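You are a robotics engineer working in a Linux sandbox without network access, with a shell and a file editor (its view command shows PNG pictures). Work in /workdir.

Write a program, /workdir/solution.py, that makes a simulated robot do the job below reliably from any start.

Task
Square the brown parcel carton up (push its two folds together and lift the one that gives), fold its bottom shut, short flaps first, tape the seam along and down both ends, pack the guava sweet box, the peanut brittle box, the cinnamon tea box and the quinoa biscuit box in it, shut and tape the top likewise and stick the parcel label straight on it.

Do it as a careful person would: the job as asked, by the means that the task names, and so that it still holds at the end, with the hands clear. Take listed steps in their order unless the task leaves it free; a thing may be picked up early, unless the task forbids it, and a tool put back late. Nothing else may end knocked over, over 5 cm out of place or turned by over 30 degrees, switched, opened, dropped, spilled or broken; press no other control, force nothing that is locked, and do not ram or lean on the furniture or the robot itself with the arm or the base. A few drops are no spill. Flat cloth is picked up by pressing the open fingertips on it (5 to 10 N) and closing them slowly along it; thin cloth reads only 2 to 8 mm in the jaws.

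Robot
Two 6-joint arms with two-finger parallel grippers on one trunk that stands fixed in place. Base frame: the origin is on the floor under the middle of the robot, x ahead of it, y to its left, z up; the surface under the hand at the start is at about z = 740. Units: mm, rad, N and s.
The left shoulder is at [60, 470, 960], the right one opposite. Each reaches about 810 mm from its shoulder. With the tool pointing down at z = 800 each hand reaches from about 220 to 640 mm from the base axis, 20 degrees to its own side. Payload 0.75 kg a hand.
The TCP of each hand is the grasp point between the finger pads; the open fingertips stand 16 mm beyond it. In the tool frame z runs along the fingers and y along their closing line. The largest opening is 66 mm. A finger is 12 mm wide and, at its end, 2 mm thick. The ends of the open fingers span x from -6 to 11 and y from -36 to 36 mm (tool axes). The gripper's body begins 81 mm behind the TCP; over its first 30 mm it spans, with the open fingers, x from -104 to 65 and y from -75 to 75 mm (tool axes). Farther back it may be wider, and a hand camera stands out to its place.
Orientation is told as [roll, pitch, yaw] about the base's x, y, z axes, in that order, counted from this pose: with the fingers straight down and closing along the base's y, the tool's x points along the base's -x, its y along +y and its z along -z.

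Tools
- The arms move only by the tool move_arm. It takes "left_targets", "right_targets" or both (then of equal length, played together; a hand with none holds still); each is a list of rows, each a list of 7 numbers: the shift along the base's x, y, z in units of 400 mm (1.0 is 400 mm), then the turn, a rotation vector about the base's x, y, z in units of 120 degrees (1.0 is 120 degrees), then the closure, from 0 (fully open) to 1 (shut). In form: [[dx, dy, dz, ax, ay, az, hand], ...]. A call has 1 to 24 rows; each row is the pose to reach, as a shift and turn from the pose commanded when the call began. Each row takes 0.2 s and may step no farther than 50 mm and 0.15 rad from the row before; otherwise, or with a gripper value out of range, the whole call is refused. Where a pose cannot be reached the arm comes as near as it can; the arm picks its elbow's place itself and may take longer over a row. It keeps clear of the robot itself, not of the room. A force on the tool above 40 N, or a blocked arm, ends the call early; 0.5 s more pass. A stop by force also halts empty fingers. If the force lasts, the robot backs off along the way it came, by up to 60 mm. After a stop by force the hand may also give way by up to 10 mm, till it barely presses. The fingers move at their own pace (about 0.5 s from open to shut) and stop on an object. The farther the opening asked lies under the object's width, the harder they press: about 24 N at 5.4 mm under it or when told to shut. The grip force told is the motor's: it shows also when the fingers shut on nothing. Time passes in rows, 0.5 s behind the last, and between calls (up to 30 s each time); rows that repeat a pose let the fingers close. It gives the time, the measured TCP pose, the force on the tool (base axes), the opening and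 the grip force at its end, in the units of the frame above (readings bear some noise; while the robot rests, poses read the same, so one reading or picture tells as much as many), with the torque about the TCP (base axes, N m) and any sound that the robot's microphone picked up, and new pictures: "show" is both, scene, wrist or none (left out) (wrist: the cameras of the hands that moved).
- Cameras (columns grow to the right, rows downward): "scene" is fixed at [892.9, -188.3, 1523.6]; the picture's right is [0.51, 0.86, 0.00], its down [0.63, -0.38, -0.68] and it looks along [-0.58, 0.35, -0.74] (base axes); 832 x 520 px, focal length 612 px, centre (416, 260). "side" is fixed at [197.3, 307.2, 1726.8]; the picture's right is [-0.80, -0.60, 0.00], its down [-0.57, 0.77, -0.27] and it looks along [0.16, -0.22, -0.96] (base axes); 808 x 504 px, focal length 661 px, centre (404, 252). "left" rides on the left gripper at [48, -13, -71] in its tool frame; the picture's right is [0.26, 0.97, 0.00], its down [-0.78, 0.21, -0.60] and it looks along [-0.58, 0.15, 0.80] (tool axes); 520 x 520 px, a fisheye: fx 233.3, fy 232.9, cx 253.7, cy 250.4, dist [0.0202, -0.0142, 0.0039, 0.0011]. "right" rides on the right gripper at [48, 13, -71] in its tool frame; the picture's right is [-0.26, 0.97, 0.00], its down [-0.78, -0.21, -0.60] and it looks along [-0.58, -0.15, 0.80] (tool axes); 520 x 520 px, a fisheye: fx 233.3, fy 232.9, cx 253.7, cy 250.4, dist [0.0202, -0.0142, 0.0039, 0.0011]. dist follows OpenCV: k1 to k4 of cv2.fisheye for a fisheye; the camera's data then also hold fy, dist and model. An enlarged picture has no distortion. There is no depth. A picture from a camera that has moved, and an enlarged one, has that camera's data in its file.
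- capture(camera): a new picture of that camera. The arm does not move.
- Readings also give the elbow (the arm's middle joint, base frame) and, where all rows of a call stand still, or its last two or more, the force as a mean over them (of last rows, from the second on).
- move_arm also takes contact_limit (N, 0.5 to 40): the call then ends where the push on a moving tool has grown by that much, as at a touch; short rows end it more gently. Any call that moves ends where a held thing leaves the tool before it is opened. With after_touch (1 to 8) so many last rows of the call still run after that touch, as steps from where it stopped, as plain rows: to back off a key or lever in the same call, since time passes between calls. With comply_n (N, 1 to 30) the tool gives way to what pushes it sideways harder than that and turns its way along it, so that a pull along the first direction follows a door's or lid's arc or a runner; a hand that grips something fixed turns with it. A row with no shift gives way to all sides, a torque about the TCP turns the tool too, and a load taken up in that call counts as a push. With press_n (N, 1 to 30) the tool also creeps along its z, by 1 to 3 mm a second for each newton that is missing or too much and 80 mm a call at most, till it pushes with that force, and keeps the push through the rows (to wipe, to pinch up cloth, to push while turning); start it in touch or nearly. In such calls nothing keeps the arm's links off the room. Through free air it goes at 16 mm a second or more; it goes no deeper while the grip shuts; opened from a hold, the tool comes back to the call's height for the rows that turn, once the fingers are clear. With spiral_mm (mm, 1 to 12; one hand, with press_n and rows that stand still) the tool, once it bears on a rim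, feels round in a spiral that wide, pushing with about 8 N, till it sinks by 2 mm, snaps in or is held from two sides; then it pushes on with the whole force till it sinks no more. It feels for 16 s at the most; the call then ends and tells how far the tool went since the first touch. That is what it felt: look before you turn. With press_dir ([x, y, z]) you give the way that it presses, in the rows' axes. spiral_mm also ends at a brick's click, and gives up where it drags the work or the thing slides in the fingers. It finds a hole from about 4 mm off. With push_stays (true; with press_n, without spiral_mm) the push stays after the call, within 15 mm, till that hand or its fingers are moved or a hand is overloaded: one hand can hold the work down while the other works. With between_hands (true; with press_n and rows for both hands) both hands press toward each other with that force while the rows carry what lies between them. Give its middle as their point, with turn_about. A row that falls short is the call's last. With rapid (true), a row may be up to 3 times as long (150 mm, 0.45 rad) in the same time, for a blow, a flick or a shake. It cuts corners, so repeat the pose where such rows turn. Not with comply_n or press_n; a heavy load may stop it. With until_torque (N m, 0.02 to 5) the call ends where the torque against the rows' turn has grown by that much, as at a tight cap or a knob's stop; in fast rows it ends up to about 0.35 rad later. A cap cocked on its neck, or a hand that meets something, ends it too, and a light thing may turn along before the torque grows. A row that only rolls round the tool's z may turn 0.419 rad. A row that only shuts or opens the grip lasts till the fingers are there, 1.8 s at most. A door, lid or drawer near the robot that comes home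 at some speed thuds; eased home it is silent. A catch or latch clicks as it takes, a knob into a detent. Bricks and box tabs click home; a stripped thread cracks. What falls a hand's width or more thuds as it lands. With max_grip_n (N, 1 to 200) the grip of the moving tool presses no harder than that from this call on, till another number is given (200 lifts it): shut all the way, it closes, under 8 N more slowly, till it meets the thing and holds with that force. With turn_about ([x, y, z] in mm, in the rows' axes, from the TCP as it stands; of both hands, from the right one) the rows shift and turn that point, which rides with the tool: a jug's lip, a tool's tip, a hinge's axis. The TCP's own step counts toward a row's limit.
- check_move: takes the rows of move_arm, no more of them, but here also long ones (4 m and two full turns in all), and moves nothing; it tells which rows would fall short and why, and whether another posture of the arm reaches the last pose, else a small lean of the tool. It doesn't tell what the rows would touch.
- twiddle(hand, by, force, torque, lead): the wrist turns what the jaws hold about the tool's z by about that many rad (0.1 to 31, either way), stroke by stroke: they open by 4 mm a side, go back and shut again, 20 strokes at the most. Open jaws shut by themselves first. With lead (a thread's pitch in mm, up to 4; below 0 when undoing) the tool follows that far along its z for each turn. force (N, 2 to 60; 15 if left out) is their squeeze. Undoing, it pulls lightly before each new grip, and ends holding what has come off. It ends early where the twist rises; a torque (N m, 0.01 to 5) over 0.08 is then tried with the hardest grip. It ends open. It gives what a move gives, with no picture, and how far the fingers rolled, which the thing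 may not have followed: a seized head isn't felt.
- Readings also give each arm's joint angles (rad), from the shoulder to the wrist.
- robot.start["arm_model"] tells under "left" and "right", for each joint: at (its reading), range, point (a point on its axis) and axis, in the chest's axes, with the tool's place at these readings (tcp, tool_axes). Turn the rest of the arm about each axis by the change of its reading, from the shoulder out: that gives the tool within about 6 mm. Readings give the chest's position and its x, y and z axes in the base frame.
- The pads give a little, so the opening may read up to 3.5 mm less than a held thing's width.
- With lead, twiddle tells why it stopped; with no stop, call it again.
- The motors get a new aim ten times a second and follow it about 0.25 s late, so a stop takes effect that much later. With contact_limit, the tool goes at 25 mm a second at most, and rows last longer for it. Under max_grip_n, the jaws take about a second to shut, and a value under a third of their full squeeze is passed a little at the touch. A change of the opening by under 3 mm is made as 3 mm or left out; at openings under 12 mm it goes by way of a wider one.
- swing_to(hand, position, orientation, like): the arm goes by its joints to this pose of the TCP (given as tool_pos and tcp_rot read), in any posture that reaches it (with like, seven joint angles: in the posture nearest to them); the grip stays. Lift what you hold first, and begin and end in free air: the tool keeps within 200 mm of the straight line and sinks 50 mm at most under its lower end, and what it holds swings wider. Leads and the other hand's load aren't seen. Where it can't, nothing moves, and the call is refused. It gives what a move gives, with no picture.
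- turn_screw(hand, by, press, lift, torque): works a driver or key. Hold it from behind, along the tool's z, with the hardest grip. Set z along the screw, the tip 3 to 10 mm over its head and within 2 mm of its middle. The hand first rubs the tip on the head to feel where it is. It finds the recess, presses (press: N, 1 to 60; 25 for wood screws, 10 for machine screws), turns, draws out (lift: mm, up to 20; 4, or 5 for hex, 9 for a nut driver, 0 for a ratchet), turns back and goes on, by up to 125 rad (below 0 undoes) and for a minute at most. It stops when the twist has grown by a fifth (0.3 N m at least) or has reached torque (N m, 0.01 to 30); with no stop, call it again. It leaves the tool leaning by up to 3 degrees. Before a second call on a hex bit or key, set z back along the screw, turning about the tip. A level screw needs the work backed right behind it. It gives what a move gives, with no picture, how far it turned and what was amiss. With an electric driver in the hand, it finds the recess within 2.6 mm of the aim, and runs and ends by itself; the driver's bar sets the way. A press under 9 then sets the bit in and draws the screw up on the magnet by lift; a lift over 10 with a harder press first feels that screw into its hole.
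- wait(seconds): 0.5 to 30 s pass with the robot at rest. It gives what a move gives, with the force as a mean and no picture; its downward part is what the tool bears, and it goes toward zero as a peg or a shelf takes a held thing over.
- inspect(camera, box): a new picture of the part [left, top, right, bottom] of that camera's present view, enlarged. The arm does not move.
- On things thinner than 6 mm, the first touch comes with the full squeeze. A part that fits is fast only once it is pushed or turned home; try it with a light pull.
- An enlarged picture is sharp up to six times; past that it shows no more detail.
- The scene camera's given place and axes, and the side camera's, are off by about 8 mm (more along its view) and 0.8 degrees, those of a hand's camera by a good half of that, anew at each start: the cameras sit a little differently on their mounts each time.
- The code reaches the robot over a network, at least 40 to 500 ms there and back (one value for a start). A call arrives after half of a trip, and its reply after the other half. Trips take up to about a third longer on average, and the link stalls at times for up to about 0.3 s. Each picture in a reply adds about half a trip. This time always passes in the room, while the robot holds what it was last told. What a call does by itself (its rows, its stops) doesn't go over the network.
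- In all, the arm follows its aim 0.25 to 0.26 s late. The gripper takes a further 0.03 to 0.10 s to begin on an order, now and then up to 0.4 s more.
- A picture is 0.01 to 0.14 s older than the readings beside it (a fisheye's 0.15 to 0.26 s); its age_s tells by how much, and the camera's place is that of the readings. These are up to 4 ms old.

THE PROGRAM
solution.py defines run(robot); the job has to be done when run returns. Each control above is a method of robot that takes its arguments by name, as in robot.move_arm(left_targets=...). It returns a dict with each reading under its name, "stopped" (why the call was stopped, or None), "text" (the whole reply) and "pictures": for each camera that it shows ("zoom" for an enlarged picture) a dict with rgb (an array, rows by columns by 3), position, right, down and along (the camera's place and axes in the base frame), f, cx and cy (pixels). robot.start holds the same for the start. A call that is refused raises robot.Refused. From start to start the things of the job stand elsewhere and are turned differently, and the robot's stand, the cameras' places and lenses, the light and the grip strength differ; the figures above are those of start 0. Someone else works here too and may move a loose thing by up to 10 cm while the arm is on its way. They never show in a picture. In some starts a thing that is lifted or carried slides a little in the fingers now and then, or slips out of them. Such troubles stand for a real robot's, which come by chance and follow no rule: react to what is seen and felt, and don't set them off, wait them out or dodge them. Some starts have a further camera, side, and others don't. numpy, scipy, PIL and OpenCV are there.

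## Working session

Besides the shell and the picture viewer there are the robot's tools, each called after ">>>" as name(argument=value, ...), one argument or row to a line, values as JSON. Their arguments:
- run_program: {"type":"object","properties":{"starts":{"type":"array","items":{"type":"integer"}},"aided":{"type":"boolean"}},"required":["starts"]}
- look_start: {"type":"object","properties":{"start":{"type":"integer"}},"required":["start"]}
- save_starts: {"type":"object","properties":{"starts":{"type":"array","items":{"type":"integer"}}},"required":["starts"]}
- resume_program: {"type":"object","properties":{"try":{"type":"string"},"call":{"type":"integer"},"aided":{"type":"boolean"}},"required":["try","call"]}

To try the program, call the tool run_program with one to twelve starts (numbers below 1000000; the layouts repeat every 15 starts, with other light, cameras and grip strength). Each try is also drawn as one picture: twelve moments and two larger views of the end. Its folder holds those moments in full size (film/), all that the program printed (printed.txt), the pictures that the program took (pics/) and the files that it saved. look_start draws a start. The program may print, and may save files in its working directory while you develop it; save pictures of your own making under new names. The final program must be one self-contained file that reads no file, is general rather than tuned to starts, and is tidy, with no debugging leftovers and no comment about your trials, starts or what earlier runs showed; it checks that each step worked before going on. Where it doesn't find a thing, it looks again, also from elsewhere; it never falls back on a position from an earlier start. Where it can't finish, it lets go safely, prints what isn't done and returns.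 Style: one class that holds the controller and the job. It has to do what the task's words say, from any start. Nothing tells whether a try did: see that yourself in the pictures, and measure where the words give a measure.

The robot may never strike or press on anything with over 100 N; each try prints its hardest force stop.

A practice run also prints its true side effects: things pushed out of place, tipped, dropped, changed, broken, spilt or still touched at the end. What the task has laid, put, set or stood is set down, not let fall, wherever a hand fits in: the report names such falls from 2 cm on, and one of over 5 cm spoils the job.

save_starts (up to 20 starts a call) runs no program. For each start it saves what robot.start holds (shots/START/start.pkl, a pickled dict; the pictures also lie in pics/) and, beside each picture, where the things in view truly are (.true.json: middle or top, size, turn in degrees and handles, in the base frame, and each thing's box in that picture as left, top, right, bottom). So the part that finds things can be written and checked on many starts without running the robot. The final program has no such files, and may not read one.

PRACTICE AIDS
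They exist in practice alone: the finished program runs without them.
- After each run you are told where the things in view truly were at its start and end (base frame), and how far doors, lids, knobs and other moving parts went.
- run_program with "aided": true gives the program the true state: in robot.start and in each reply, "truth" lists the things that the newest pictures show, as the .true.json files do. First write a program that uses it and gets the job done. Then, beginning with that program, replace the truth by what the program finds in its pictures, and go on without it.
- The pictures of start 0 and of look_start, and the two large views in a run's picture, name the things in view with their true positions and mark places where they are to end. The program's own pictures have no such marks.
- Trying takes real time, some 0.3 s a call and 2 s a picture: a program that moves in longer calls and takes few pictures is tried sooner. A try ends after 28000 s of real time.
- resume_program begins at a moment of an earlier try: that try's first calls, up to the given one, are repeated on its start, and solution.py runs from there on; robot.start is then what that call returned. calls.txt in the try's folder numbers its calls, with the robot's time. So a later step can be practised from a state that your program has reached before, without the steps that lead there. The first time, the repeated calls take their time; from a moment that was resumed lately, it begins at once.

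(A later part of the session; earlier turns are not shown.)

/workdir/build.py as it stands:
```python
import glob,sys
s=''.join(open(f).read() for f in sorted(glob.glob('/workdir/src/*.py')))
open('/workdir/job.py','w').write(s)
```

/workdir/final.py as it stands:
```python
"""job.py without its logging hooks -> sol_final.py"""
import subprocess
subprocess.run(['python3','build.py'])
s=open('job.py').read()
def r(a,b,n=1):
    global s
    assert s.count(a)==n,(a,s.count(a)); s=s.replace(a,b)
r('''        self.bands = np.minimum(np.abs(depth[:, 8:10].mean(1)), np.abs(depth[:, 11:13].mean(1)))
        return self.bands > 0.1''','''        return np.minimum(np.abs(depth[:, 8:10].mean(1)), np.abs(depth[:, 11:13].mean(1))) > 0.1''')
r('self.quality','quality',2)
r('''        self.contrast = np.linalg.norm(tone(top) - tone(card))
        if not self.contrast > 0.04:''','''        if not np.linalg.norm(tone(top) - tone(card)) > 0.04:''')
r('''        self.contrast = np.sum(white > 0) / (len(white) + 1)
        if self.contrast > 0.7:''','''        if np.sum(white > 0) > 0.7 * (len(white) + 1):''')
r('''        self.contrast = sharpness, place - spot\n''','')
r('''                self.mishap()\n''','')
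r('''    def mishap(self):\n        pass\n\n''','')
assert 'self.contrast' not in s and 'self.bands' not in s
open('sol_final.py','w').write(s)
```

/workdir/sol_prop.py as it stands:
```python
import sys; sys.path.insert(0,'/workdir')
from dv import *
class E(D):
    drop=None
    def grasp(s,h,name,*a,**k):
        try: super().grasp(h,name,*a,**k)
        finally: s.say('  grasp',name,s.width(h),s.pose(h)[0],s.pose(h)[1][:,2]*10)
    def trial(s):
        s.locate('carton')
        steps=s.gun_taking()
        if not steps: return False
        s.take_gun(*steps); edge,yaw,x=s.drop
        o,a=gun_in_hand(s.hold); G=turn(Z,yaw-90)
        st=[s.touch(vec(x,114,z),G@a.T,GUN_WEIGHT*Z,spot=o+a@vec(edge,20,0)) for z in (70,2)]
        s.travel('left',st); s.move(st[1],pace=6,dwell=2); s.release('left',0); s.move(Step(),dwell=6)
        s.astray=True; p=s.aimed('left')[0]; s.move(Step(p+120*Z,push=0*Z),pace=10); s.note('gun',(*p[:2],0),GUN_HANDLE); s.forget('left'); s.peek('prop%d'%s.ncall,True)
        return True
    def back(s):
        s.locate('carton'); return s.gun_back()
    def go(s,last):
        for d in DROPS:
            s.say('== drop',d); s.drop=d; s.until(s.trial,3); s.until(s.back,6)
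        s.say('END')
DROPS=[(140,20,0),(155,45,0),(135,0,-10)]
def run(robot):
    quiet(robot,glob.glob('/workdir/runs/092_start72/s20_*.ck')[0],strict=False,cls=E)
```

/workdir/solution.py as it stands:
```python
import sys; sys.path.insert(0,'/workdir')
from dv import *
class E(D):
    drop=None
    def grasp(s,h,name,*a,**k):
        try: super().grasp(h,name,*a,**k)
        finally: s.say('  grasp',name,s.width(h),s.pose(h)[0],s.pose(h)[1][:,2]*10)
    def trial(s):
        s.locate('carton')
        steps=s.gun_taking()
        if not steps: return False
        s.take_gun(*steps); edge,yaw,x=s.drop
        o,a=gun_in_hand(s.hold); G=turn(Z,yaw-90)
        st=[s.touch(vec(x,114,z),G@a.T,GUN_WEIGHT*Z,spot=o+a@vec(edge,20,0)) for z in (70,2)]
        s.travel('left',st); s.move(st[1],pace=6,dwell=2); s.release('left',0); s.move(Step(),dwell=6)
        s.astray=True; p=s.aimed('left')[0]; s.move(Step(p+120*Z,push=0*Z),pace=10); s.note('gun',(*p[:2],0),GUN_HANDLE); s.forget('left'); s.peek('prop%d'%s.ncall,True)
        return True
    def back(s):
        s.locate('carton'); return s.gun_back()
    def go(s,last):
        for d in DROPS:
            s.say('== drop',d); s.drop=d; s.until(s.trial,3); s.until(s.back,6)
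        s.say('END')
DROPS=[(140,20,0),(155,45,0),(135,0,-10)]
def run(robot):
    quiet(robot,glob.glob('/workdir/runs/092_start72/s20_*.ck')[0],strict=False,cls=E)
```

```bash
cd /workdir && python3 build.py && cmp solution.py sol_prop.py; ls runs | tail -5
```

```text
092_start76
092_start77
092_start78
093_start76
094_start72
```

>>> resume_program(
  try="092_start72",
  call=626,
  aided=true,
)

```text
start 72: the program ran to its end; ended at 2484 s after 352 calls; force stops 0; side effects: none; picture: runs/095_start72/film.png
truly, at the start (base frame, mm): brown parcel carton middle [528.0, 316.0, 742.0], turned -97.0 degrees; guava sweet box middle [505.0, -160.0, 768.0], turned 104.0 degrees; brown parcel carton inside top [484.0, 322.0, 818.0], turned -97.0 degrees; peanut brittle box middle [478.0, -52.0, 766.0], turned 104.0 degrees; cinnamon tea box middle [421.0, -181.0, 769.0], turned 104.0 degrees; quinoa biscuit box middle [395.0, -72.0, 767.0], turned 104.0 degrees; parcel label middle [650.0, -76.0, 815.0], turned -75.0 degrees; brown parcel carton left bottom flap middle [448.0, 362.0, 748.0], turned to 0.0 degrees (shut 90.0, open 0.0); brown parcel carton front bottom flap middle [440.0, 328.0, 742.0], turned to 0.0 degrees (shut 90.0, open 0.0); goods board middle [450.0, -116.0, 744.0], turned 104.0 degrees; brown parcel carton left wall middle [533.0, 351.0, 748.0], turned to 2.0 degrees (shut 90.0, open 0.0); brown parcel carton back bottom flap middle [421.0, 179.0, 751.0], turned to 0.0 degrees (shut 90.0, open 0.0); brown parcel carton right bottom flap middle [421.0, 144.0, 744.0], turned to -0.0 degrees (shut 90.0, open 0.0); brown parcel carton back wall middle [509.0, 168.0, 751.0], turned to 178.0 degrees (shut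 90.0, open 0.0); brown parcel carton left top flap middle [617.0, 341.0, 748.0], turned to 0.0 degrees (shut 90.0, open 0.0); brown parcel carton front top flap middle [616.0, 305.0, 742.0], turned to 0.0 degrees (shut 90.0, open 0.0)
truly, at the end (base frame, mm): brown parcel carton middle [485.0, 243.0, 792.0], turned -104.0 degrees; parcel label middle [650.0, -76.0, 815.0], turned -75.0 degrees; brown parcel carton right top flap middle [391.0, 187.0, 839.0], turned to 90.0 degrees (shut 90.0, open 0.0); brown parcel carton back top flap middle [372.0, 265.0, 843.0], turned to 90.3 degrees (shut 90.0, open 0.0); brown parcel carton right wall middle [383.0, 150.0, 792.0], turned to 87.8 degrees (shut 90.0, open 0.0); brown parcel carton front top flap middle [448.0, 252.0, 843.0], turned to 90.3 degrees (shut 90.0, open 0.0); brown parcel carton back wall middle [335.0, 274.0, 792.0], turned to 92.2 degrees (shut 90.0, open 0.0); brown parcel carton left top flap middle [429.0, 330.0, 839.0], turned to 90.0 degrees (shut 90.0, open 0.0); brown parcel carton left wall middle [436.0, 367.0, 792.0], turned to 87.8 degrees (shut 90.0, open 0.0); red tape gun middle [513.0, 601.0, 769.0], turned 22.0 degrees; goods board middle [450.0, -116.0, 744.0], turned 104.0 degrees
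truly, parts that move: brown parcel carton left bottom flap turns from 90 (shut) to 0 (open) degrees: 0 at the start, 0 to 89.7 on the way, 89.7 at the end; brown parcel carton front bottom flap turns from 90 (shut) to 0 (open) degrees: 0 at the start, 0 to 0 on the way, 0 at the end; brown parcel carton left wall turns from 90 (shut) to 0 (open) degrees: 2 at the start, 2 to 87.8 on the way, 87.8 at the end; brown parcel carton back bottom flap turns from 90 (shut) to 0 (open) degrees: 0 at the start, 0 to 0 on the way, 0 at the end; brown parcel carton right bottom flap turns from 90 (shut) to 0 (open) degrees: -0 at the start, -0 to -0 on the way, -0 at the end; brown parcel carton back wall turns from 90 (shut) to 0 (open) degrees: 178 at the start, 92.2 to 178 on the way, 92.2 at the end; brown parcel carton left top flap turns from 90 (shut) to 0 (open) degrees: 0 at the start, 0 to 90 on the way, 90 at the end; brown parcel carton front top flap turns from 90 (shut) to 0 (open) degrees: 0 at the start, 0 to 90.3 on the way, 90.3 at the end
 641 !! stopped in row 6 (left hand): the held thing left the tool; the commanded pose is now the 
 642 TROUBLE the gun has slipped from the left hand [('trial', 15), ('travel', 714), ('play_all', 500)]
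 718 !! stopped in row 2 (left hand): the held thing left the tool; the commanded pose is now the 
 752 TROUBLE the gun seems to have moved [('back', 19), ('gun_back', 1523), ('gun_taking', 1504)]
 978 END
```

```bash
cd /workdir && cat runs/095_start72/log.txt | tail -50 | cut -c1-200
```

```text
 727   loca carton 0 [408.5 258.2 -13.5] moved [-0.5  1.   0. ] err [-1.5 -0.2  0.5] q69 wall 88/88 b:?,?,?,? t:90,90,90,90
 745   spot True [428.5 485.2 761.7] 72.5625 [-1.2 -2. ] true ([428.0, 482.0, 761.0], [473.0, 566.0, 767.0], 72.0, 176)
 747   loca gun 0 [424.5 487.2  71.6] moved [-4.  2. -1.] err [-37.9   8.8  -0.4] q78 
 749   lie over [424.5 487.2  71.6] ([428.0, 482.0, 761.0], [473.0, 566.0, 767.0], 72.0, 176)
 752   conf gun 0 [425.  476.   71.8] moved [  0.5 -11.2   0.2] err [-37.4  -2.5  -0.2] q82 
 752 TROUBLE the gun seems to have moved [('back', 19), ('gun_back', 1523), ('gun_taking', 1504)]
 756   loca carton 0 [409.  258.2 -13.5] moved [0.5 0.  0. ] err [-1.  -0.2  0.5] q70 wall 88/88 b:?,?,?,? t:90,90,90,90
 774   spot True [429.  486.  761.2] 72.375 [-0.5 -1.5] true ([428.0, 482.0, 761.0], [473.0, 566.0, 767.0], 72.0, 176)
 776   loca gun 0 [425.  488.   70.4] moved [-4.  2. -2.] err [-37.4   9.5  -1.6] q80 
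 778   lie over [425.  488.   70.4] ([428.0, 482.0, 761.0], [473.0, 566.0, 767.0], 72.0, 176)
 781   conf gun 0 [425.5 476.2  72. ] moved [  0.5 -11.8   1.6] err [-36.9  -2.2   0. ] q82 
 783   grasp gun 21.8 [410.6 452.  762.1] [ -0.  -0. -10.]
 797   loca carton 0 [409.  257.2 -13.5] moved [ 0. -1.  0.] err [-1.  -1.2  0.5] q69 wall 88/88 b:?,?,?,? t:90,90,90,90
 815   spot True [441.5 557.  767.7] 30.1875 [0.5 0. ] true ([437.0, 554.0, 769.0], [509.0, 616.0, 769.0], 30.0, 0)
 817   loca gun 0 [440.8 557.   29.6] moved [-0.8  0.  -0.6] err [-1.8 -1.  -0.4] q88 
 819   lie right [440.8 557.   29.6] ([437.0, 554.0, 769.0], [509.0, 616.0, 769.0], 30.0, 0)
 819 == drop (155, 45, 0)
 823   loca carton 0 [408.2 257.2 -13.5] moved [-0.8  0.   0. ] err [-1.8 -1.2  0.5] q69 wall 88/88 b:?,?,?,? t:90,90,90,90
 825   loca gun 0 [440.2 557.   30.6] moved [-0.5  0.   1. ] err [-2.3 -1.   0.6] q84 
 827   lie right [440.2 557.   30.6] ([437.0, 554.0, 769.0], [509.0, 616.0, 769.0], 30.0, 0)
 830   conf gun 0 [443.  558.5  30. ] moved [ 2.8  1.5 -0.6] err [0.4 0.5 0. ] q91 
 832   grasp gun 21.6 [473.2 574.1 769. ] [ 5.8  3.4 -7.4]
 841 prop840 [409.7 258.5 -13.8] wall 88/88 b:?,?,?,? t:90,90,90,90  l [-92.5 172.5 141. ] r [ -30.2 -148.4  206.8]
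 846   loca carton 0 [408.8 256.8 -13.2] moved [ 0.5 -0.5  0.2] err [-1.  -1.8  0.5] q70 wall 88/88 b:?,?,?,? t:90,90,90,90
 864   spot True [376.5 543.7 756.2] 72.5625 [-3.8 -6.5] true ([367.0, 540.0, 761.0], [413.0, 623.0, 768.0], 71.0, 174)
 866   loca gun 0 [362.5 544.8  69.7] moved [-14.    1.   -2.9] err [-37.4   9.1  -1.3] q78 
 868   lie over [362.5 544.8  69.7] ([365.0, 539.0, 761.0], [412.0, 622.0, 767.0], 71.0, 176)
 870   conf gun 0 [368.5 557.   70.2] moved [ 6.  12.2  0.6] err [-28.4  22.3  -0.8] q76 
 872   grasp gun 21.8 [348.9 507.7 762.8] [ 1.9  5.4 -8.2]
 886   loca carton 0 [409.  257.  -13.8] moved [ 0.2  0.2 -0.5] err [-0.7 -1.5  0. ] q69 wall 88/88 b:?,?,?,? t:90,90,90,90
 904   spot True [445.2 560.  767.5] 29.25 [0. 0.] true ([441.0, 557.0, 769.0], [514.0, 618.0, 769.0], 29.0, 0)
 906   loca gun 0 [443.5 560.2  29.2] moved [-1.8  0.2  0. ] err [-3.1 -0.9  0.2] q82 
 908   lie right [443.5 560.2  29.2] ([441.0, 557.0, 769.0], [514.0, 618.0, 769.0], 29.0, 0)
 908 == drop (135, 0, -10)
 912   loca carton 0 [409.2 258.  -13.8] moved [0.2 1.  0. ] err [-0.5 -0.5  0. ] q70 wall 88/88 b:?,?,?,? t:90,90,90,90
 914   loca gun 0 [443.5 560.2  29.4] moved [0.  0.  0.1] err [-3.1 -0.9  0.4] q82 
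 916   lie right [443.5 560.2  29.4] ([441.0, 557.0, 769.0], [514.0, 618.0, 769.0], 29.0, 0)
 919   conf gun 0 [446.  560.8  29.5] moved [2.5 0.5 0.1] err [-0.6 -0.4  0.5] q91 
 921   grasp gun 21.6 [476.3 577.9 769.2] [ 5.9  3.3 -7.4]
 930 prop929 [409.7 258.5 -13.8] wall 88/88 b:?,?,?,? t:90,90,90,90  l [-30.6 202.6 142.4] r [ -30.6 -148.7  207.8]
 935   loca carton 0 [407.5 258.  -12.5] moved [-1.8  0.   1.2] err [-2.2 -0.5  1.3] q66 wall 88/88 b:?,?,?,? t:90,90,90,90
 953   spot True [414.  601.5 767.7] 77.4375 [ 0.8 -2. ] true ([416.0, 606.0, 769.0], [413.0, 511.0, 769.0], -102.0, 0)
 955   loca gun 0 [412.8 600.   77. ] moved [-1.2 -1.5 -0.4] err [-1.6  0.9 -1. ] q88 
 957   lie right [ 412.8  600.  -103. ] ([416.0, 606.0, 769.0], [413.0, 511.0, 769.0], -102.0, 0)
 959   conf gun 0 [ 414.   599.  -102.6] moved [ 1.2 -1.   0.4] err [-0.4 -0.1 -0.6] q90 
 961   grasp gun 21.8 [405.  565.3 769.7] [-1.5 -6.5 -7.4]
 974   loca carton 0 [409.  257.  -13.4] moved [ 1.5 -1.  -0.9] err [-0.7 -1.5  0.4] q69 wall 88/88 b:?,?,?,? t:90,90,90,90
 976   loca gun 0 [436.  553.2  23. ] moved [-0.5 -4.8 10. ] err [-3.2  0.4  1. ] q82 
 978   lie right [436.  553.2  23. ] ([432.0, 550.0, 769.0], [513.0, 601.0, 769.0], 22.0, 0)
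 978 END
```

View /workdir/runs/095_start72/film.png

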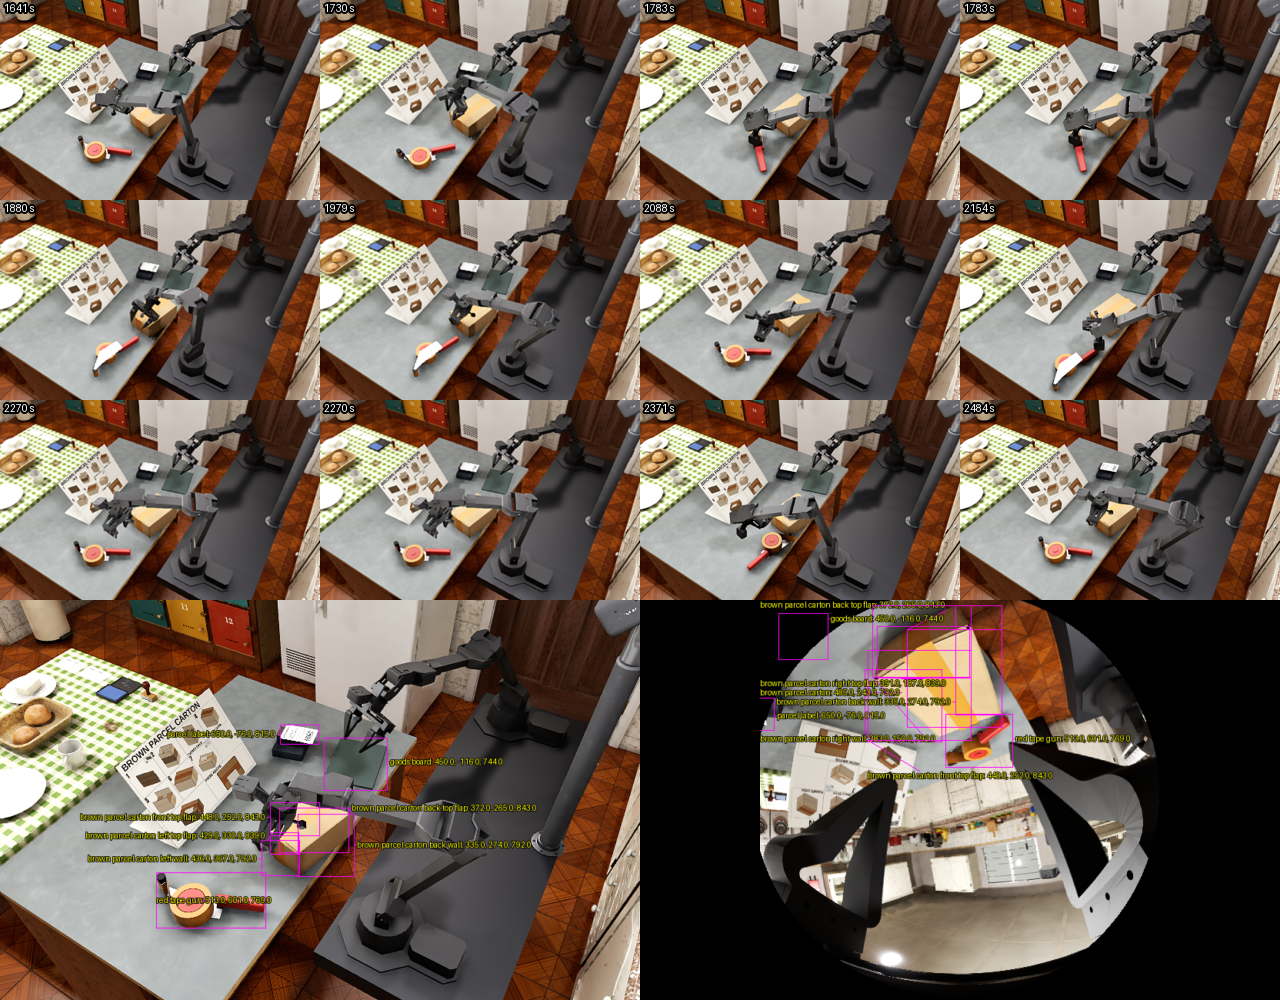

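```bash
cd /workdir && python3 final.py && cp sol_final.py solution.py && python3 -m py_compile solution.py && awk 'length>130{print FILENAME": "FNR": "length}' solution.py; grep -n "#" solution.py | wc -l; grep -n "open(\|pickle\|truth\|import " solution.py; sed -n 1,320p solution.py
```

```text
solution.py: 1350: 131
solution.py: 1560: 138
32
6:import re
7:from collections import namedtuple
8:from contextlib import suppress
9:from itertools import groupby, product
10:from operator import itemgetter
12:import cv2
13:import numpy as np
14:from scipy import ndimage
15:from scipy.sparse import csgraph
16:from scipy.spatial.transform import Rotation
"""Square, tape, pack, close and label a parcel carton with two arms.

Lengths are mm, forces N and angles rad unless a name or a docstring says degrees.
A pose is a pair (position, rotation matrix) in the base frame.
"""
import re
from collections import namedtuple
from contextlib import suppress
from itertools import groupby, product
from operator import itemgetter

import cv2
import numpy as np
from scipy import ndimage
from scipy.sparse import csgraph
from scipy.spatial.transform import Rotation

HANDS = ("left", "right")
X, Y, Z = np.eye(3)
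DOWN = np.diag([-1.0, 1.0, -1.0])
TABLE = 740.0

# Arm: link lengths, joint ranges and the stiffness of the joint servos (N mm / rad).
UPPER_ARM = np.array([59.55, 0.0, 300.0])
UPPER_LENGTH = float(np.linalg.norm(UPPER_ARM))
STRAIGHT = float(np.arctan2(UPPER_ARM[0], UPPER_ARM[2]))
FOREARM, HAND_LENGTH, FINGERTIP = 300.0, 199.8, 16.0
JOINT_RANGE = np.array([[-3.05, 3.05], [-1.81, 1.22], [0.04, 3.10],
                        [-3.05, 3.05], [-1.83, 2.19], [-3.05, 3.05]])
STIFFNESS = np.array([86.0, 330.0, 220.0, 48.0, 105.0, 30.0]) * 1e3
# Bent less than this, the wrist is so straight that poses no longer tell its two rolls apart.
LEAST_BEND = 0.15
# The arm's weight, lumped at elbow, wrist and tool; the share of it that sags each joint and that
# comes back as friction; and the joints' friction without load (N mm).
WEIGHTS = np.array([8.0, 7.7, 3.7])
SAG, DRAG, FRICTION = np.array([[0, 0.9, 0.5, 0.4, 0.4, 0], [0, 0.42, 0, 0, 0, 0], [130, 1400, 1600, 100, 450, 80]])
OPEN, SHUT = 0.0, 1.0
TIP = np.array([3.0, 0.0, FINGERTIP])
# Balls that enclose a finger (beside its pad) and the rest of the hand: x, y, z in the tool frame, radius.
FINGER_BALLS = np.array([[3, 1, 13, 4], [3, 3, 5, 7], [2, 7, -8, 10], [1, 10, -20, 13], [1, 14, -33, 16],
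                         [0, 18, -56, 22]], float)
HAND_BALLS = np.array([[x, y, -87, 21] for x in (-7, 7) for y in (-58, -29, 29, 58)]
                      + [[0, 73, -72, 7], [0, -73, -72, 7], [0, 0, -115, 38], [0, 0, -155, 34], [0, 0, -200, 34],
                         [50, 0, -75, 18], [-45, 0, -125, 20], [-82, 0, -125, 32]], float)

CAMERA = np.array([48.0, 0.0, -71.0])
# Poses to look from at the start: x, y, z, lean, the way it leans and the hand's turn about the upright (degrees).
TOUR = {"left": [(330, 330, 1060, 0, 0, 0), (400, 600, 930, 0, 0, 0), (330, 560, 960, 35, -70, -40),
                 (420, 430, 930, 25, 180, -100), (470, 280, 900, 20, -60, -130), (400, 150, 920, 40, -70, -60),
                 (480, 200, 900, 30, 0, 10), (440, 380, 920, 25, 80, 80), (340, 250, 1000, 10, 180, 30)],
        "right": [(330, -260, 1040, 0, 0, 0), (350, -130, 920, 0, 0, 0), (440, -100, 930, 35, 40, 60),
                  (480, -200, 900, 20, 100, 130), (400, -280, 900, 30, 90, 90), (330, -330, 930, 20, 180, 30),
                  (450, -260, 900, 25, -40, -50), (400, -180, 900, 15, 180, -20), (330, -200, 1000, 15, 60, 40)]}

GOODS = {"guava sweet box": (80, 50, 38), "peanut brittle box": (75, 45, 35),
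         "cinnamon tea box": (70, 50, 40), "quinoa biscuit box": (80, 45, 36)}
BOARD, CARTON_FLOOR = 9.0, 8.0
# How a box may lie: how high over the ground, and whether on end.
LIES = ((0, False), (0, True), (37, False))
# How the left hand may hold a box that it packs: its lean (degrees), the end it faces and its shift from the middle.
PACKING_FORMS = ((10, 1, 12), (10, -1, 12))
# Hue and its tolerance (degrees) and least saturation; the label is white.
COLOURS = {"carton": (38, 17, 0.2), "label": None,
           "gun": (0, 13, 0.3), "hub": (355, 20, 0.08), "roll": (15, 35, 0.12),
           "guava sweet box": (318, 28, 0.08), "peanut brittle box": (42, 22, 0.42),
           "cinnamon tea box": (105, 30, 0.3), "quinoa biscuit box": (214, 20, 0.3)}

# Carton: x runs across the seam, away from the robot, and y along it, to the left.
# A place is (x, y, degrees). STATION is where both hands reach all flaps and both ends of the seam.
STATION = np.array([415.0, 258.0, -12.0])
PACKING = np.array([430.0, 328.0, -12.0])
FLAPS = {"left": (0, 1), "right": (0, -1), "far": (1, 0), "near": (-1, 0)}
FLAP = 76.0
# How far the carton moves to the right as it opens.
DRIFT = 25.0
UPRIGHT, INVERTED = 103.0, 177.0
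# Angle of a flap (degrees), how far from its crease a fingertip pushes it, and the force a long flap takes.
FLAP_ARC = ((0, 62, 2), (10, 61, 6), (20, 60, 7), (30, 58, 7), (45, 56, 7), (60, 53, 4), (75, 51, 3), (90, 49, 3))
# Angle of a long flap that is led by its corner, and the force on it across and down.
BEND_ARC = ((0, 0, 12), (10, 4, 13), (20, 5, 12), (30, 3, 11), (45, 1, 9), (60, 0, 7), (72, 0, 8))
# Where the creased flaps come to rest (degrees).
SHORT_REST, LONG_REST = 73, 50

# Tape gun: x runs from the middle of the handle toward the roller, z along the roll's axle.
GUN_GRASP, GUN_HUB, GUN_ROLLER = np.array([[36, 0, 29], [124, 28, 55], [230, -32, 29]])
GUN_BALLS = np.array([[151, 28, 29, 34], [97, 28, 29, 34], [124, 55, 29, 34], [124, 1, 29, 34], [230, -32, 41, 17],
                      [230, -32, 17, 17], [190, -9, 29, 30]], float)
# How it hangs in the hand: the grasp's shift along x and z, and its droop and twist (degrees).
GUN_HOLD = np.array([-4.0, -2.0, 53.0, 0.0])
GUN_WEIGHT = 3.5
# The label's height on its feeder, and how far from the seam its middle is to lie.
LABEL_HEIGHT, LABEL_SPOT = 75.0, -33.0

Step = namedtuple("Step", "p R grip push joints", defaults=(None,) * 5)
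Step.__doc__ = """A waypoint of one hand. None keeps the last value; push is the force that the hand is
to exert there; with joints (True or a posture) the way there is straight in joint space."""

Box = namedtuple("Box", "centre axes half")

Held = namedtuple("Held", "name width least down origin")
Held.__doc__ = """A thing in a hand: the opening it reads and under which it is gone, the way that is down
for it in the tool frame, and the waypoints it was taken by."""

Trouble = RuntimeError
first = itemgetter(0)


def vec(*values):
    return np.array(values, float)


def unit(v):
    v = np.asarray(v, float)
    return v / np.linalg.norm(v, axis=-1, keepdims=True)


def turn(axis, degrees):
    return Rotation.from_rotvec(unit(axis) * np.radians(degrees)).as_matrix()


def rotvec(R):
    return Rotation.from_matrix(R).as_rotvec()


def from_rotvec(v):
    return Rotation.from_rotvec(v).as_matrix()


def heading(degrees):
    return vec(np.cos(np.radians(degrees)), np.sin(np.radians(degrees)), 0.0)


def bearing(v):
    return float(np.degrees(np.arctan2(v[1], v[0])))


def wrap(degrees, period=360.0):
    return (degrees + period / 2) % period - period / 2


def leaning(toward, degrees):
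    """The direction that leans from straight down toward a level direction."""
    return unit(toward) * np.sin(np.radians(degrees)) - Z * np.cos(np.radians(degrees))


def tool_axes(z, x=None, y=None):
    """The tool orientation with the fingers along z and its x or y as near as can be to the one given."""
    z = unit(z)
    if x is not None:
        x = unit(x - z * (z @ x))
        return np.stack([x, np.cross(z, x), z], 1)
    y = unit(y - z * (z @ y))
    return np.stack([np.cross(y, z), y, z], 1)


def slanted(lean, way, roll):
    """The tool orientation that leans toward a bearing; with no roll the camera is on the upper side."""
    return turn(Z, way) @ turn(Y, -lean) @ turn(Z, roll + 180) @ DOWN


def about(axis, angle):
    c, s = np.cos(angle), np.sin(angle)
    R = np.eye(3)
    i, j = (axis + 1) % 3, (axis + 2) % 3
    R[i, i], R[i, j], R[j, i], R[j, j] = c, -s, s, c
    return R


def side_of(hand):
    return -1.0 if hand == "left" else 1.0


def within_range(q, margin=0.0):
    return q is not None and bool(np.all(q > JOINT_RANGE[:, 0] + margin) and np.all(q < JOINT_RANGE[:, 1] - margin))


def joint_way(a, b, fractions):
    return [a + (b - a) * f for f in fractions]


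def cheapest_way(postures, tolls, free):
    """The cheapest chain from the first posture to the second whose legs are all free; None if none is found."""
    postures, checked = np.array(postures), set()
    cost = np.linalg.norm((postures[:, None] - postures) * vec(2, 2, 1.5, 1, 1, 0.5), axis=2) + 0.2 + tolls[:, None] + tolls
    for _ in range(1500):
        following, chain = csgraph.dijkstra(cost, indices=1, return_predecessors=True)[1], [0]
        if following[0] < 0:
            break
        while chain[-1] != 1:
            chain.append(following[chain[-1]])
        for i, j in zip(chain, chain[1:]):
            if (i, j) not in checked and not free(postures[i], postures[j]):
                cost[i, j] = cost[j, i] = np.inf
                break
            checked.add((i, j))
        else:
            return list(postures[chain])
    return None


def reaching(point, R, spot=TIP, **more):
    """The waypoint that brings a spot of the tool frame, the fingertips unless told, to a point."""
    return Step(point - R @ spot, R, **more)


def level_box(centre, yaw, size):
    return Box(np.asarray(centre, float), turn(Z, yaw), np.asarray(size, float) / 2)


def distance_to(boxes, points):
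    """How far each of some points is from the nearest of some boxes; less than 0 inside one."""
    d = np.array([np.abs((points - box.centre) @ box.axes) - box.half for box in boxes])
    return (np.linalg.norm(np.maximum(d, 0), axis=-1) + np.minimum(d.max(-1), 0)).min(0)


def project(view, points):
    """Pixel coordinates (pixel middles at whole numbers) of points in a view."""
    d = (np.asarray(points, float) - view["p"]) @ view["R"]
    if view["dist"] is None:
        scale = 1 / np.maximum(d[..., 2], 1e-6)
    else:
        r = np.hypot(d[..., 0], d[..., 1]) + 1e-9
        angle = np.arctan2(r, d[..., 2])
        scale = angle * np.polyval([*view["dist"][::-1], 1.0], np.minimum(angle, 1.7) ** 2) / r
    return view["centre"] + view["focal"] * d[..., :2] * scale[..., None]


def camera_rays(view, pixels):
    """Unit rays through pixels, in the camera's own axes."""
    m = (np.asarray(pixels, float) - view["centre"]) / view["focal"]
    if view["dist"] is None:
        return unit(np.concatenate([m, np.ones_like(m[..., :1])], -1))
    r = np.linalg.norm(m, axis=-1, keepdims=True) + 1e-9
    angle = r
    for _ in range(8):
        angle = r / np.polyval([*view["dist"][::-1], 1.0], angle ** 2)
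    return np.concatenate([np.sin(angle) * m / r, np.cos(angle)], -1)


def placed(place, points):
    """Points of a thing's own frame, whose origin is on the table, in the base frame."""
    return vec(place[0], place[1], TABLE) + points @ about(2, np.radians(place[2])).T


def bounds(place, shape):
    """The upright box that encloses a shape and reaches down to the table."""
    low, high = shape.min((0, 1)) * vec(1, 1, 0), shape.max((0, 1))
    return level_box(placed(place, (low + high) / 2), place[2], high - low)


def sheet(corner, side, other):
    """The outline of a parallelogram. A shape is an array of such outlines."""
    f = np.linspace(0, 1, 6, endpoint=False)[:, None]
    return corner + np.vstack([f * side, side + f * other, other + (1 - f) * side, (1 - f) * other])


def block(low, high):
    low, high = vec(*low), vec(*high)
    edges = np.diag(high - low)
    return np.array([sheet(corner, sign * edges[i - 1], sign * edges[i - 2])
                     for i in range(3) for corner, sign in ((low, 1), (high, -1))])


def tube_shape(angle, length=253.0):
    """The carton lying, with its walls at an angle (degrees); cut short, its far end is shut."""
    c, s = np.cos(np.radians(angle)), np.sin(np.radians(angle))
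    corner, floor, wall, out = vec(-126.5, 110 + 75 * c, 4), -220 * Y, vec(0, -150 * c, 150 * s), vec(0, 4 * s, 4 * c)
    return np.array([sheet(corner + shift - side / 70, length * X, side * 36 / 35) for shift, side in
                     ((-4 * Z, floor), (wall + 4 * Z, floor), (out, wall), (floor - out, wall))]
                    + [sheet(corner + length * X, wall, floor)] * (length < 253))


def on_flap(flap, angle, radius, along=0.0):
    """A point of a flap's outer face, from the middle of the rim, and that face's normal."""
    out = vec(*FLAPS[flap], 0)
    c, s = np.cos(np.radians(angle)), np.sin(np.radians(angle))
    crease = out * vec(77, 112, 0) - 3.5 * abs(out[1]) * Z + along * np.abs(np.cross(Z, out))
    normal = c * out + s * Z
    return crease + radius * (c * Z - s * out) + 2 * normal, normal


def standing_shape(height, left, right, far, near):
    """The carton standing, with the angles (degrees) of its upper flaps."""
    faces = list(block((-79, -114, 0), (79, 114, height)))
    for flap, angle in zip(FLAPS, (left, right, far, near)):
        half = 74 if flap in HANDS else 110
        corner, edge, end = (on_flap(flap, angle, *where)[0] for where in ((0, -half), (FLAP, -half), (0, half)))
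        faces.append(sheet(corner + height * Z, edge - corner, end - corner))
    return np.array(faces)


def goods_shape(name, foot, on_end=False):
    length, width, height = GOODS[name][::-1 if on_end else 1]
    return block((-length / 2, -width / 2, foot), (length / 2, width / 2, foot + height))


def label_shape(height):
    return sheet(vec(-57, -38, height), 114 * X, 76 * Y)[None]


def gun_in_hand(hold):
    """The gun's origin and axes in the tool frame."""
    axes = turn(Y, -hold[2]) @ turn(X, 180) @ turn(Z, hold[3])
    return -axes @ (GUN_GRASP + vec(hold[0], 0, hold[1])), axes


GUN_HANDLE = block((-64, -10.5, 15), (64, 10.5, 43.5))
GUN_RED = np.vstack([GUN_HANDLE, [[GUN_HUB + 37.5 * heading(degrees) for degrees in range(0, 360, 15)]]])
# The part of the roll that the plate doesn't hide when the gun lies upside down.
GUN_BULGE = np.maximum(GUN_HUB + 1.4 * (GUN_RED[-1:] - GUN_HUB), 32 * Y)
BULK = {"gun": [GUN_HANDLE, block((64, -26, 0), (180, 82, 58)), block((170, -45, 0), (243, 20, 58))],
        "label": [label_shape(LABEL_HEIGHT), block((-37, -59, 0), (89, 59, LABEL_HEIGHT + 2))]}

class ParcelPacker:
    def __init__(self, robot):
        self.robot = robot
        self.reading = robot.start
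        self.zero = {h: np.zeros(6) for h in HANDS}
        self.shift = {h: np.zeros(3) for h in HANDS}
        self.mount = {h: np.zeros(6) for h in HANDS}
```

```bash
cd /workdir && sed -n 1350p solution.py; sed -n 1560p solution.py; sed -n 1845,1975p solution.py; tail -c 300 src/00_head.py | cat -A | tail -3; cat build.py
```

```text
        far_arc = [self.on("far", angle, radius, far, 1, -35, force, 1) for angle, radius, force in FLAP_ARC if angle >= far_angle]
        self.travel("left", [self.roll(215, 62 - self.rim, 40), self.roll(124, -48, 85), self.roll(0, 14, 10), self.roll(-134, -46, -24)])

        forms = product((15, 35, 52, 56, 60, 64), [side_of(hand) * way for way in (90, 75, 60)], (180, 0, 90, 270))
        return self.choose(hand, path, forms, 8.0, grip=SHUT)

    # ------------------------------------------------------------------ the job

    def grasp(self, hand, name, least, most, origin=None, **options):
        self.move(**{hand: Step(grip=SHUT)}, dwell=6, **options)
        if not least <= self.width(hand) <= most:
            raise Trouble(f"the {hand} hand has missed the {name}")
        self.holding[hand] = Held(name, self.width(hand), least, -self.aimed(hand)[1][2], origin)
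        if origin:
            self.forget(hand)

    def release(self, hand, grip):
        self.holding.pop(hand, None)
        self.load[hand] = np.zeros((0, 4))
        self.move(**{hand: Step(grip=grip)}, dwell=3, max_grip_n=200)
        self.forget(hand)

    def lose(self, hand):
        """Notes that a thing has fallen from a hand; it is to be looked for under that hand, which rises clear."""
        held, self.load[hand], p = self.holding.pop(hand), np.zeros((0, 4)), self.pose(hand)[0]
        self.astray |= held.name == "gun"
        if held.origin:
            self.note(held.name, (*p[:2], self.places[held.name][2]), self.shapes[held.name])
            with suppress(Trouble):
                self.move(**{hand: Step(vec(*p[:2], max(p[2], TABLE + 210)), push=0 * Z)}, pace=20)
        self.forget(hand)

    def put_back(self, hand):
        """Sets what a hand holds down where it was taken."""
        name, width, _, _, origin = self.holding[hand]
        *way, grasp = (step._replace(grip=None) for step in origin)
        self.travel(hand, [*way, grasp])
        self.move(**{hand: way}, pace=15, spin=0.08)
        with suppress(Trouble):
            self.move(**{hand: grasp._replace(p=grasp.p + Z, push=0 * Z)}, pace=6, dwell=2, contact_limit=25)
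        self.release(hand, max(OPEN, 1 - (width + 24) / 66))
        self.move(**{hand: way[-1]}, pace=15)
        self.note(name, self.places[name], self.shapes[name])

    def make_way(self, hand):
        self.travel(hand, [Step(vec(300, -400 * side_of(hand), 1100), DOWN, None if hand in self.holding else OPEN)])

    def withdraw(self):
        """After a mishap: the hands go back the way they came, and put back what they still hold."""
        if self.has("left", "gun"):
            self.put_back("left")
        trail, self.trail = self.trail, []
        self.holding = {h: held for h, held in self.holding.items() if held.origin or held.name == "label"}
        for rows in reversed(trail):
            for h, path in rows.items():
                grips = np.minimum.accumulate([self.grip[h]] + [self.grip[h] if h in self.holding else grip
                                                                for _, grip, _ in path[::-1]])
                rows[h] = [(q, grip, push) for (q, _, push), grip in zip(path[::-1], grips[1:])]
            try:
                self.play_all({h: path + path[-1:] * 2 for h, path in rows.items()}, {})
            finally:
                self.trail = []
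        for h, held in list(self.holding.items()):
            if held.origin:
                self.put_back(h)

    def until(self, step, tries):
        """Repeats a step till it tells that its work is done."""
        reason, mishaps = "it does not come out right", 0
        while tries > 0 and mishaps < 7:
            try:
                if self.upset:
                    self.withdraw()
                self.upset = False
                if step():
                    return
                tries -= 1
            except Trouble as trouble:
                reason, mishaps, self.upset = str(trouble), mishaps + 1, True
        raise Trouble(reason)

    def steps(self):
        """What has to be done, the step that does it and how often that may be taken."""
        def shut(end):
            return [(f"fold the {end}'s short flaps", self.fold_short, 6),
                    *((f"crease the {end}'s {h} flap", lambda h=h: self.crease_short(h), 3) for h in HANDS),
                    (f"fold the {end}'s long flaps", self.fold_long, 6), (f"tape the {end}", self.tape, 10),
                    ("put the tape gun back", self.gun_back, 6)]

        return [("find the things", self.survey, 2), ("square the carton", self.square, 10),
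                ("stand it bottom up", lambda: self.stand_up(tube_shape(84), INVERTED, STATION), 5), *shut("bottom"),
                ("lay it on its side", self.tip_over, 4),
                ("stand it upright", lambda: self.stand_up(tube_shape(90, 179.0), UPRIGHT, PACKING), 5),
                *((f"pack the {name}", lambda name=name: self.pack(name), 8) for name in GOODS), *shut("top"),
                ("take the label", self.take_label, 3), ("lay it on the top", self.lay_label, 1),
                ("stick it on straight", self.press_label, 2)]

    def work(self):
        steps = self.steps()
        for done, (what, step, tries) in enumerate(steps):
            try:
                self.until(step, tries)
            except Trouble as trouble:
                print(f"Could not {what}, since {trouble}.")
                if step != self.gun_back:
                    print("Not done:", "; ".join(what for what, *_ in steps[done:]))
                    break
        self.finish()

    def let_go(self, hand):
        """Lowers what a hand still holds till it rests on something, and opens the hand."""
        if hand in self.holding:
            p = self.aimed(hand)[0]
            with suppress(Trouble):
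                self.move(**{hand: Step(vec(*p[:2], TABLE + 30))}, pace=6, contact_limit=8)
            self.release(hand, OPEN)

    def finish(self):
        """Puts down what is still held and takes the hands clear."""
        with suppress(Trouble):
            self.withdraw()
        for ending, h in product((self.let_go, self.make_way), HANDS):
            with suppress(Trouble):
                ending(h)


def run(robot):
    ParcelPacker(robot).work()
BULK = {"gun": [GUN_HANDLE, block((64, -26, 0), (180, 82, 58)), block((170, -45, 0), (243, 20, 58))],$
        "label": [label_shape(LABEL_HEIGHT), block((-37, -59, 0), (89, 59, LABEL_HEIGHT + 2))]}$
$
import glob,sys
s=''.join(open(f).read() for f in sorted(glob.glob('/workdir/src/*.py')))
open('/workdir/job.py','w').write(s)
```

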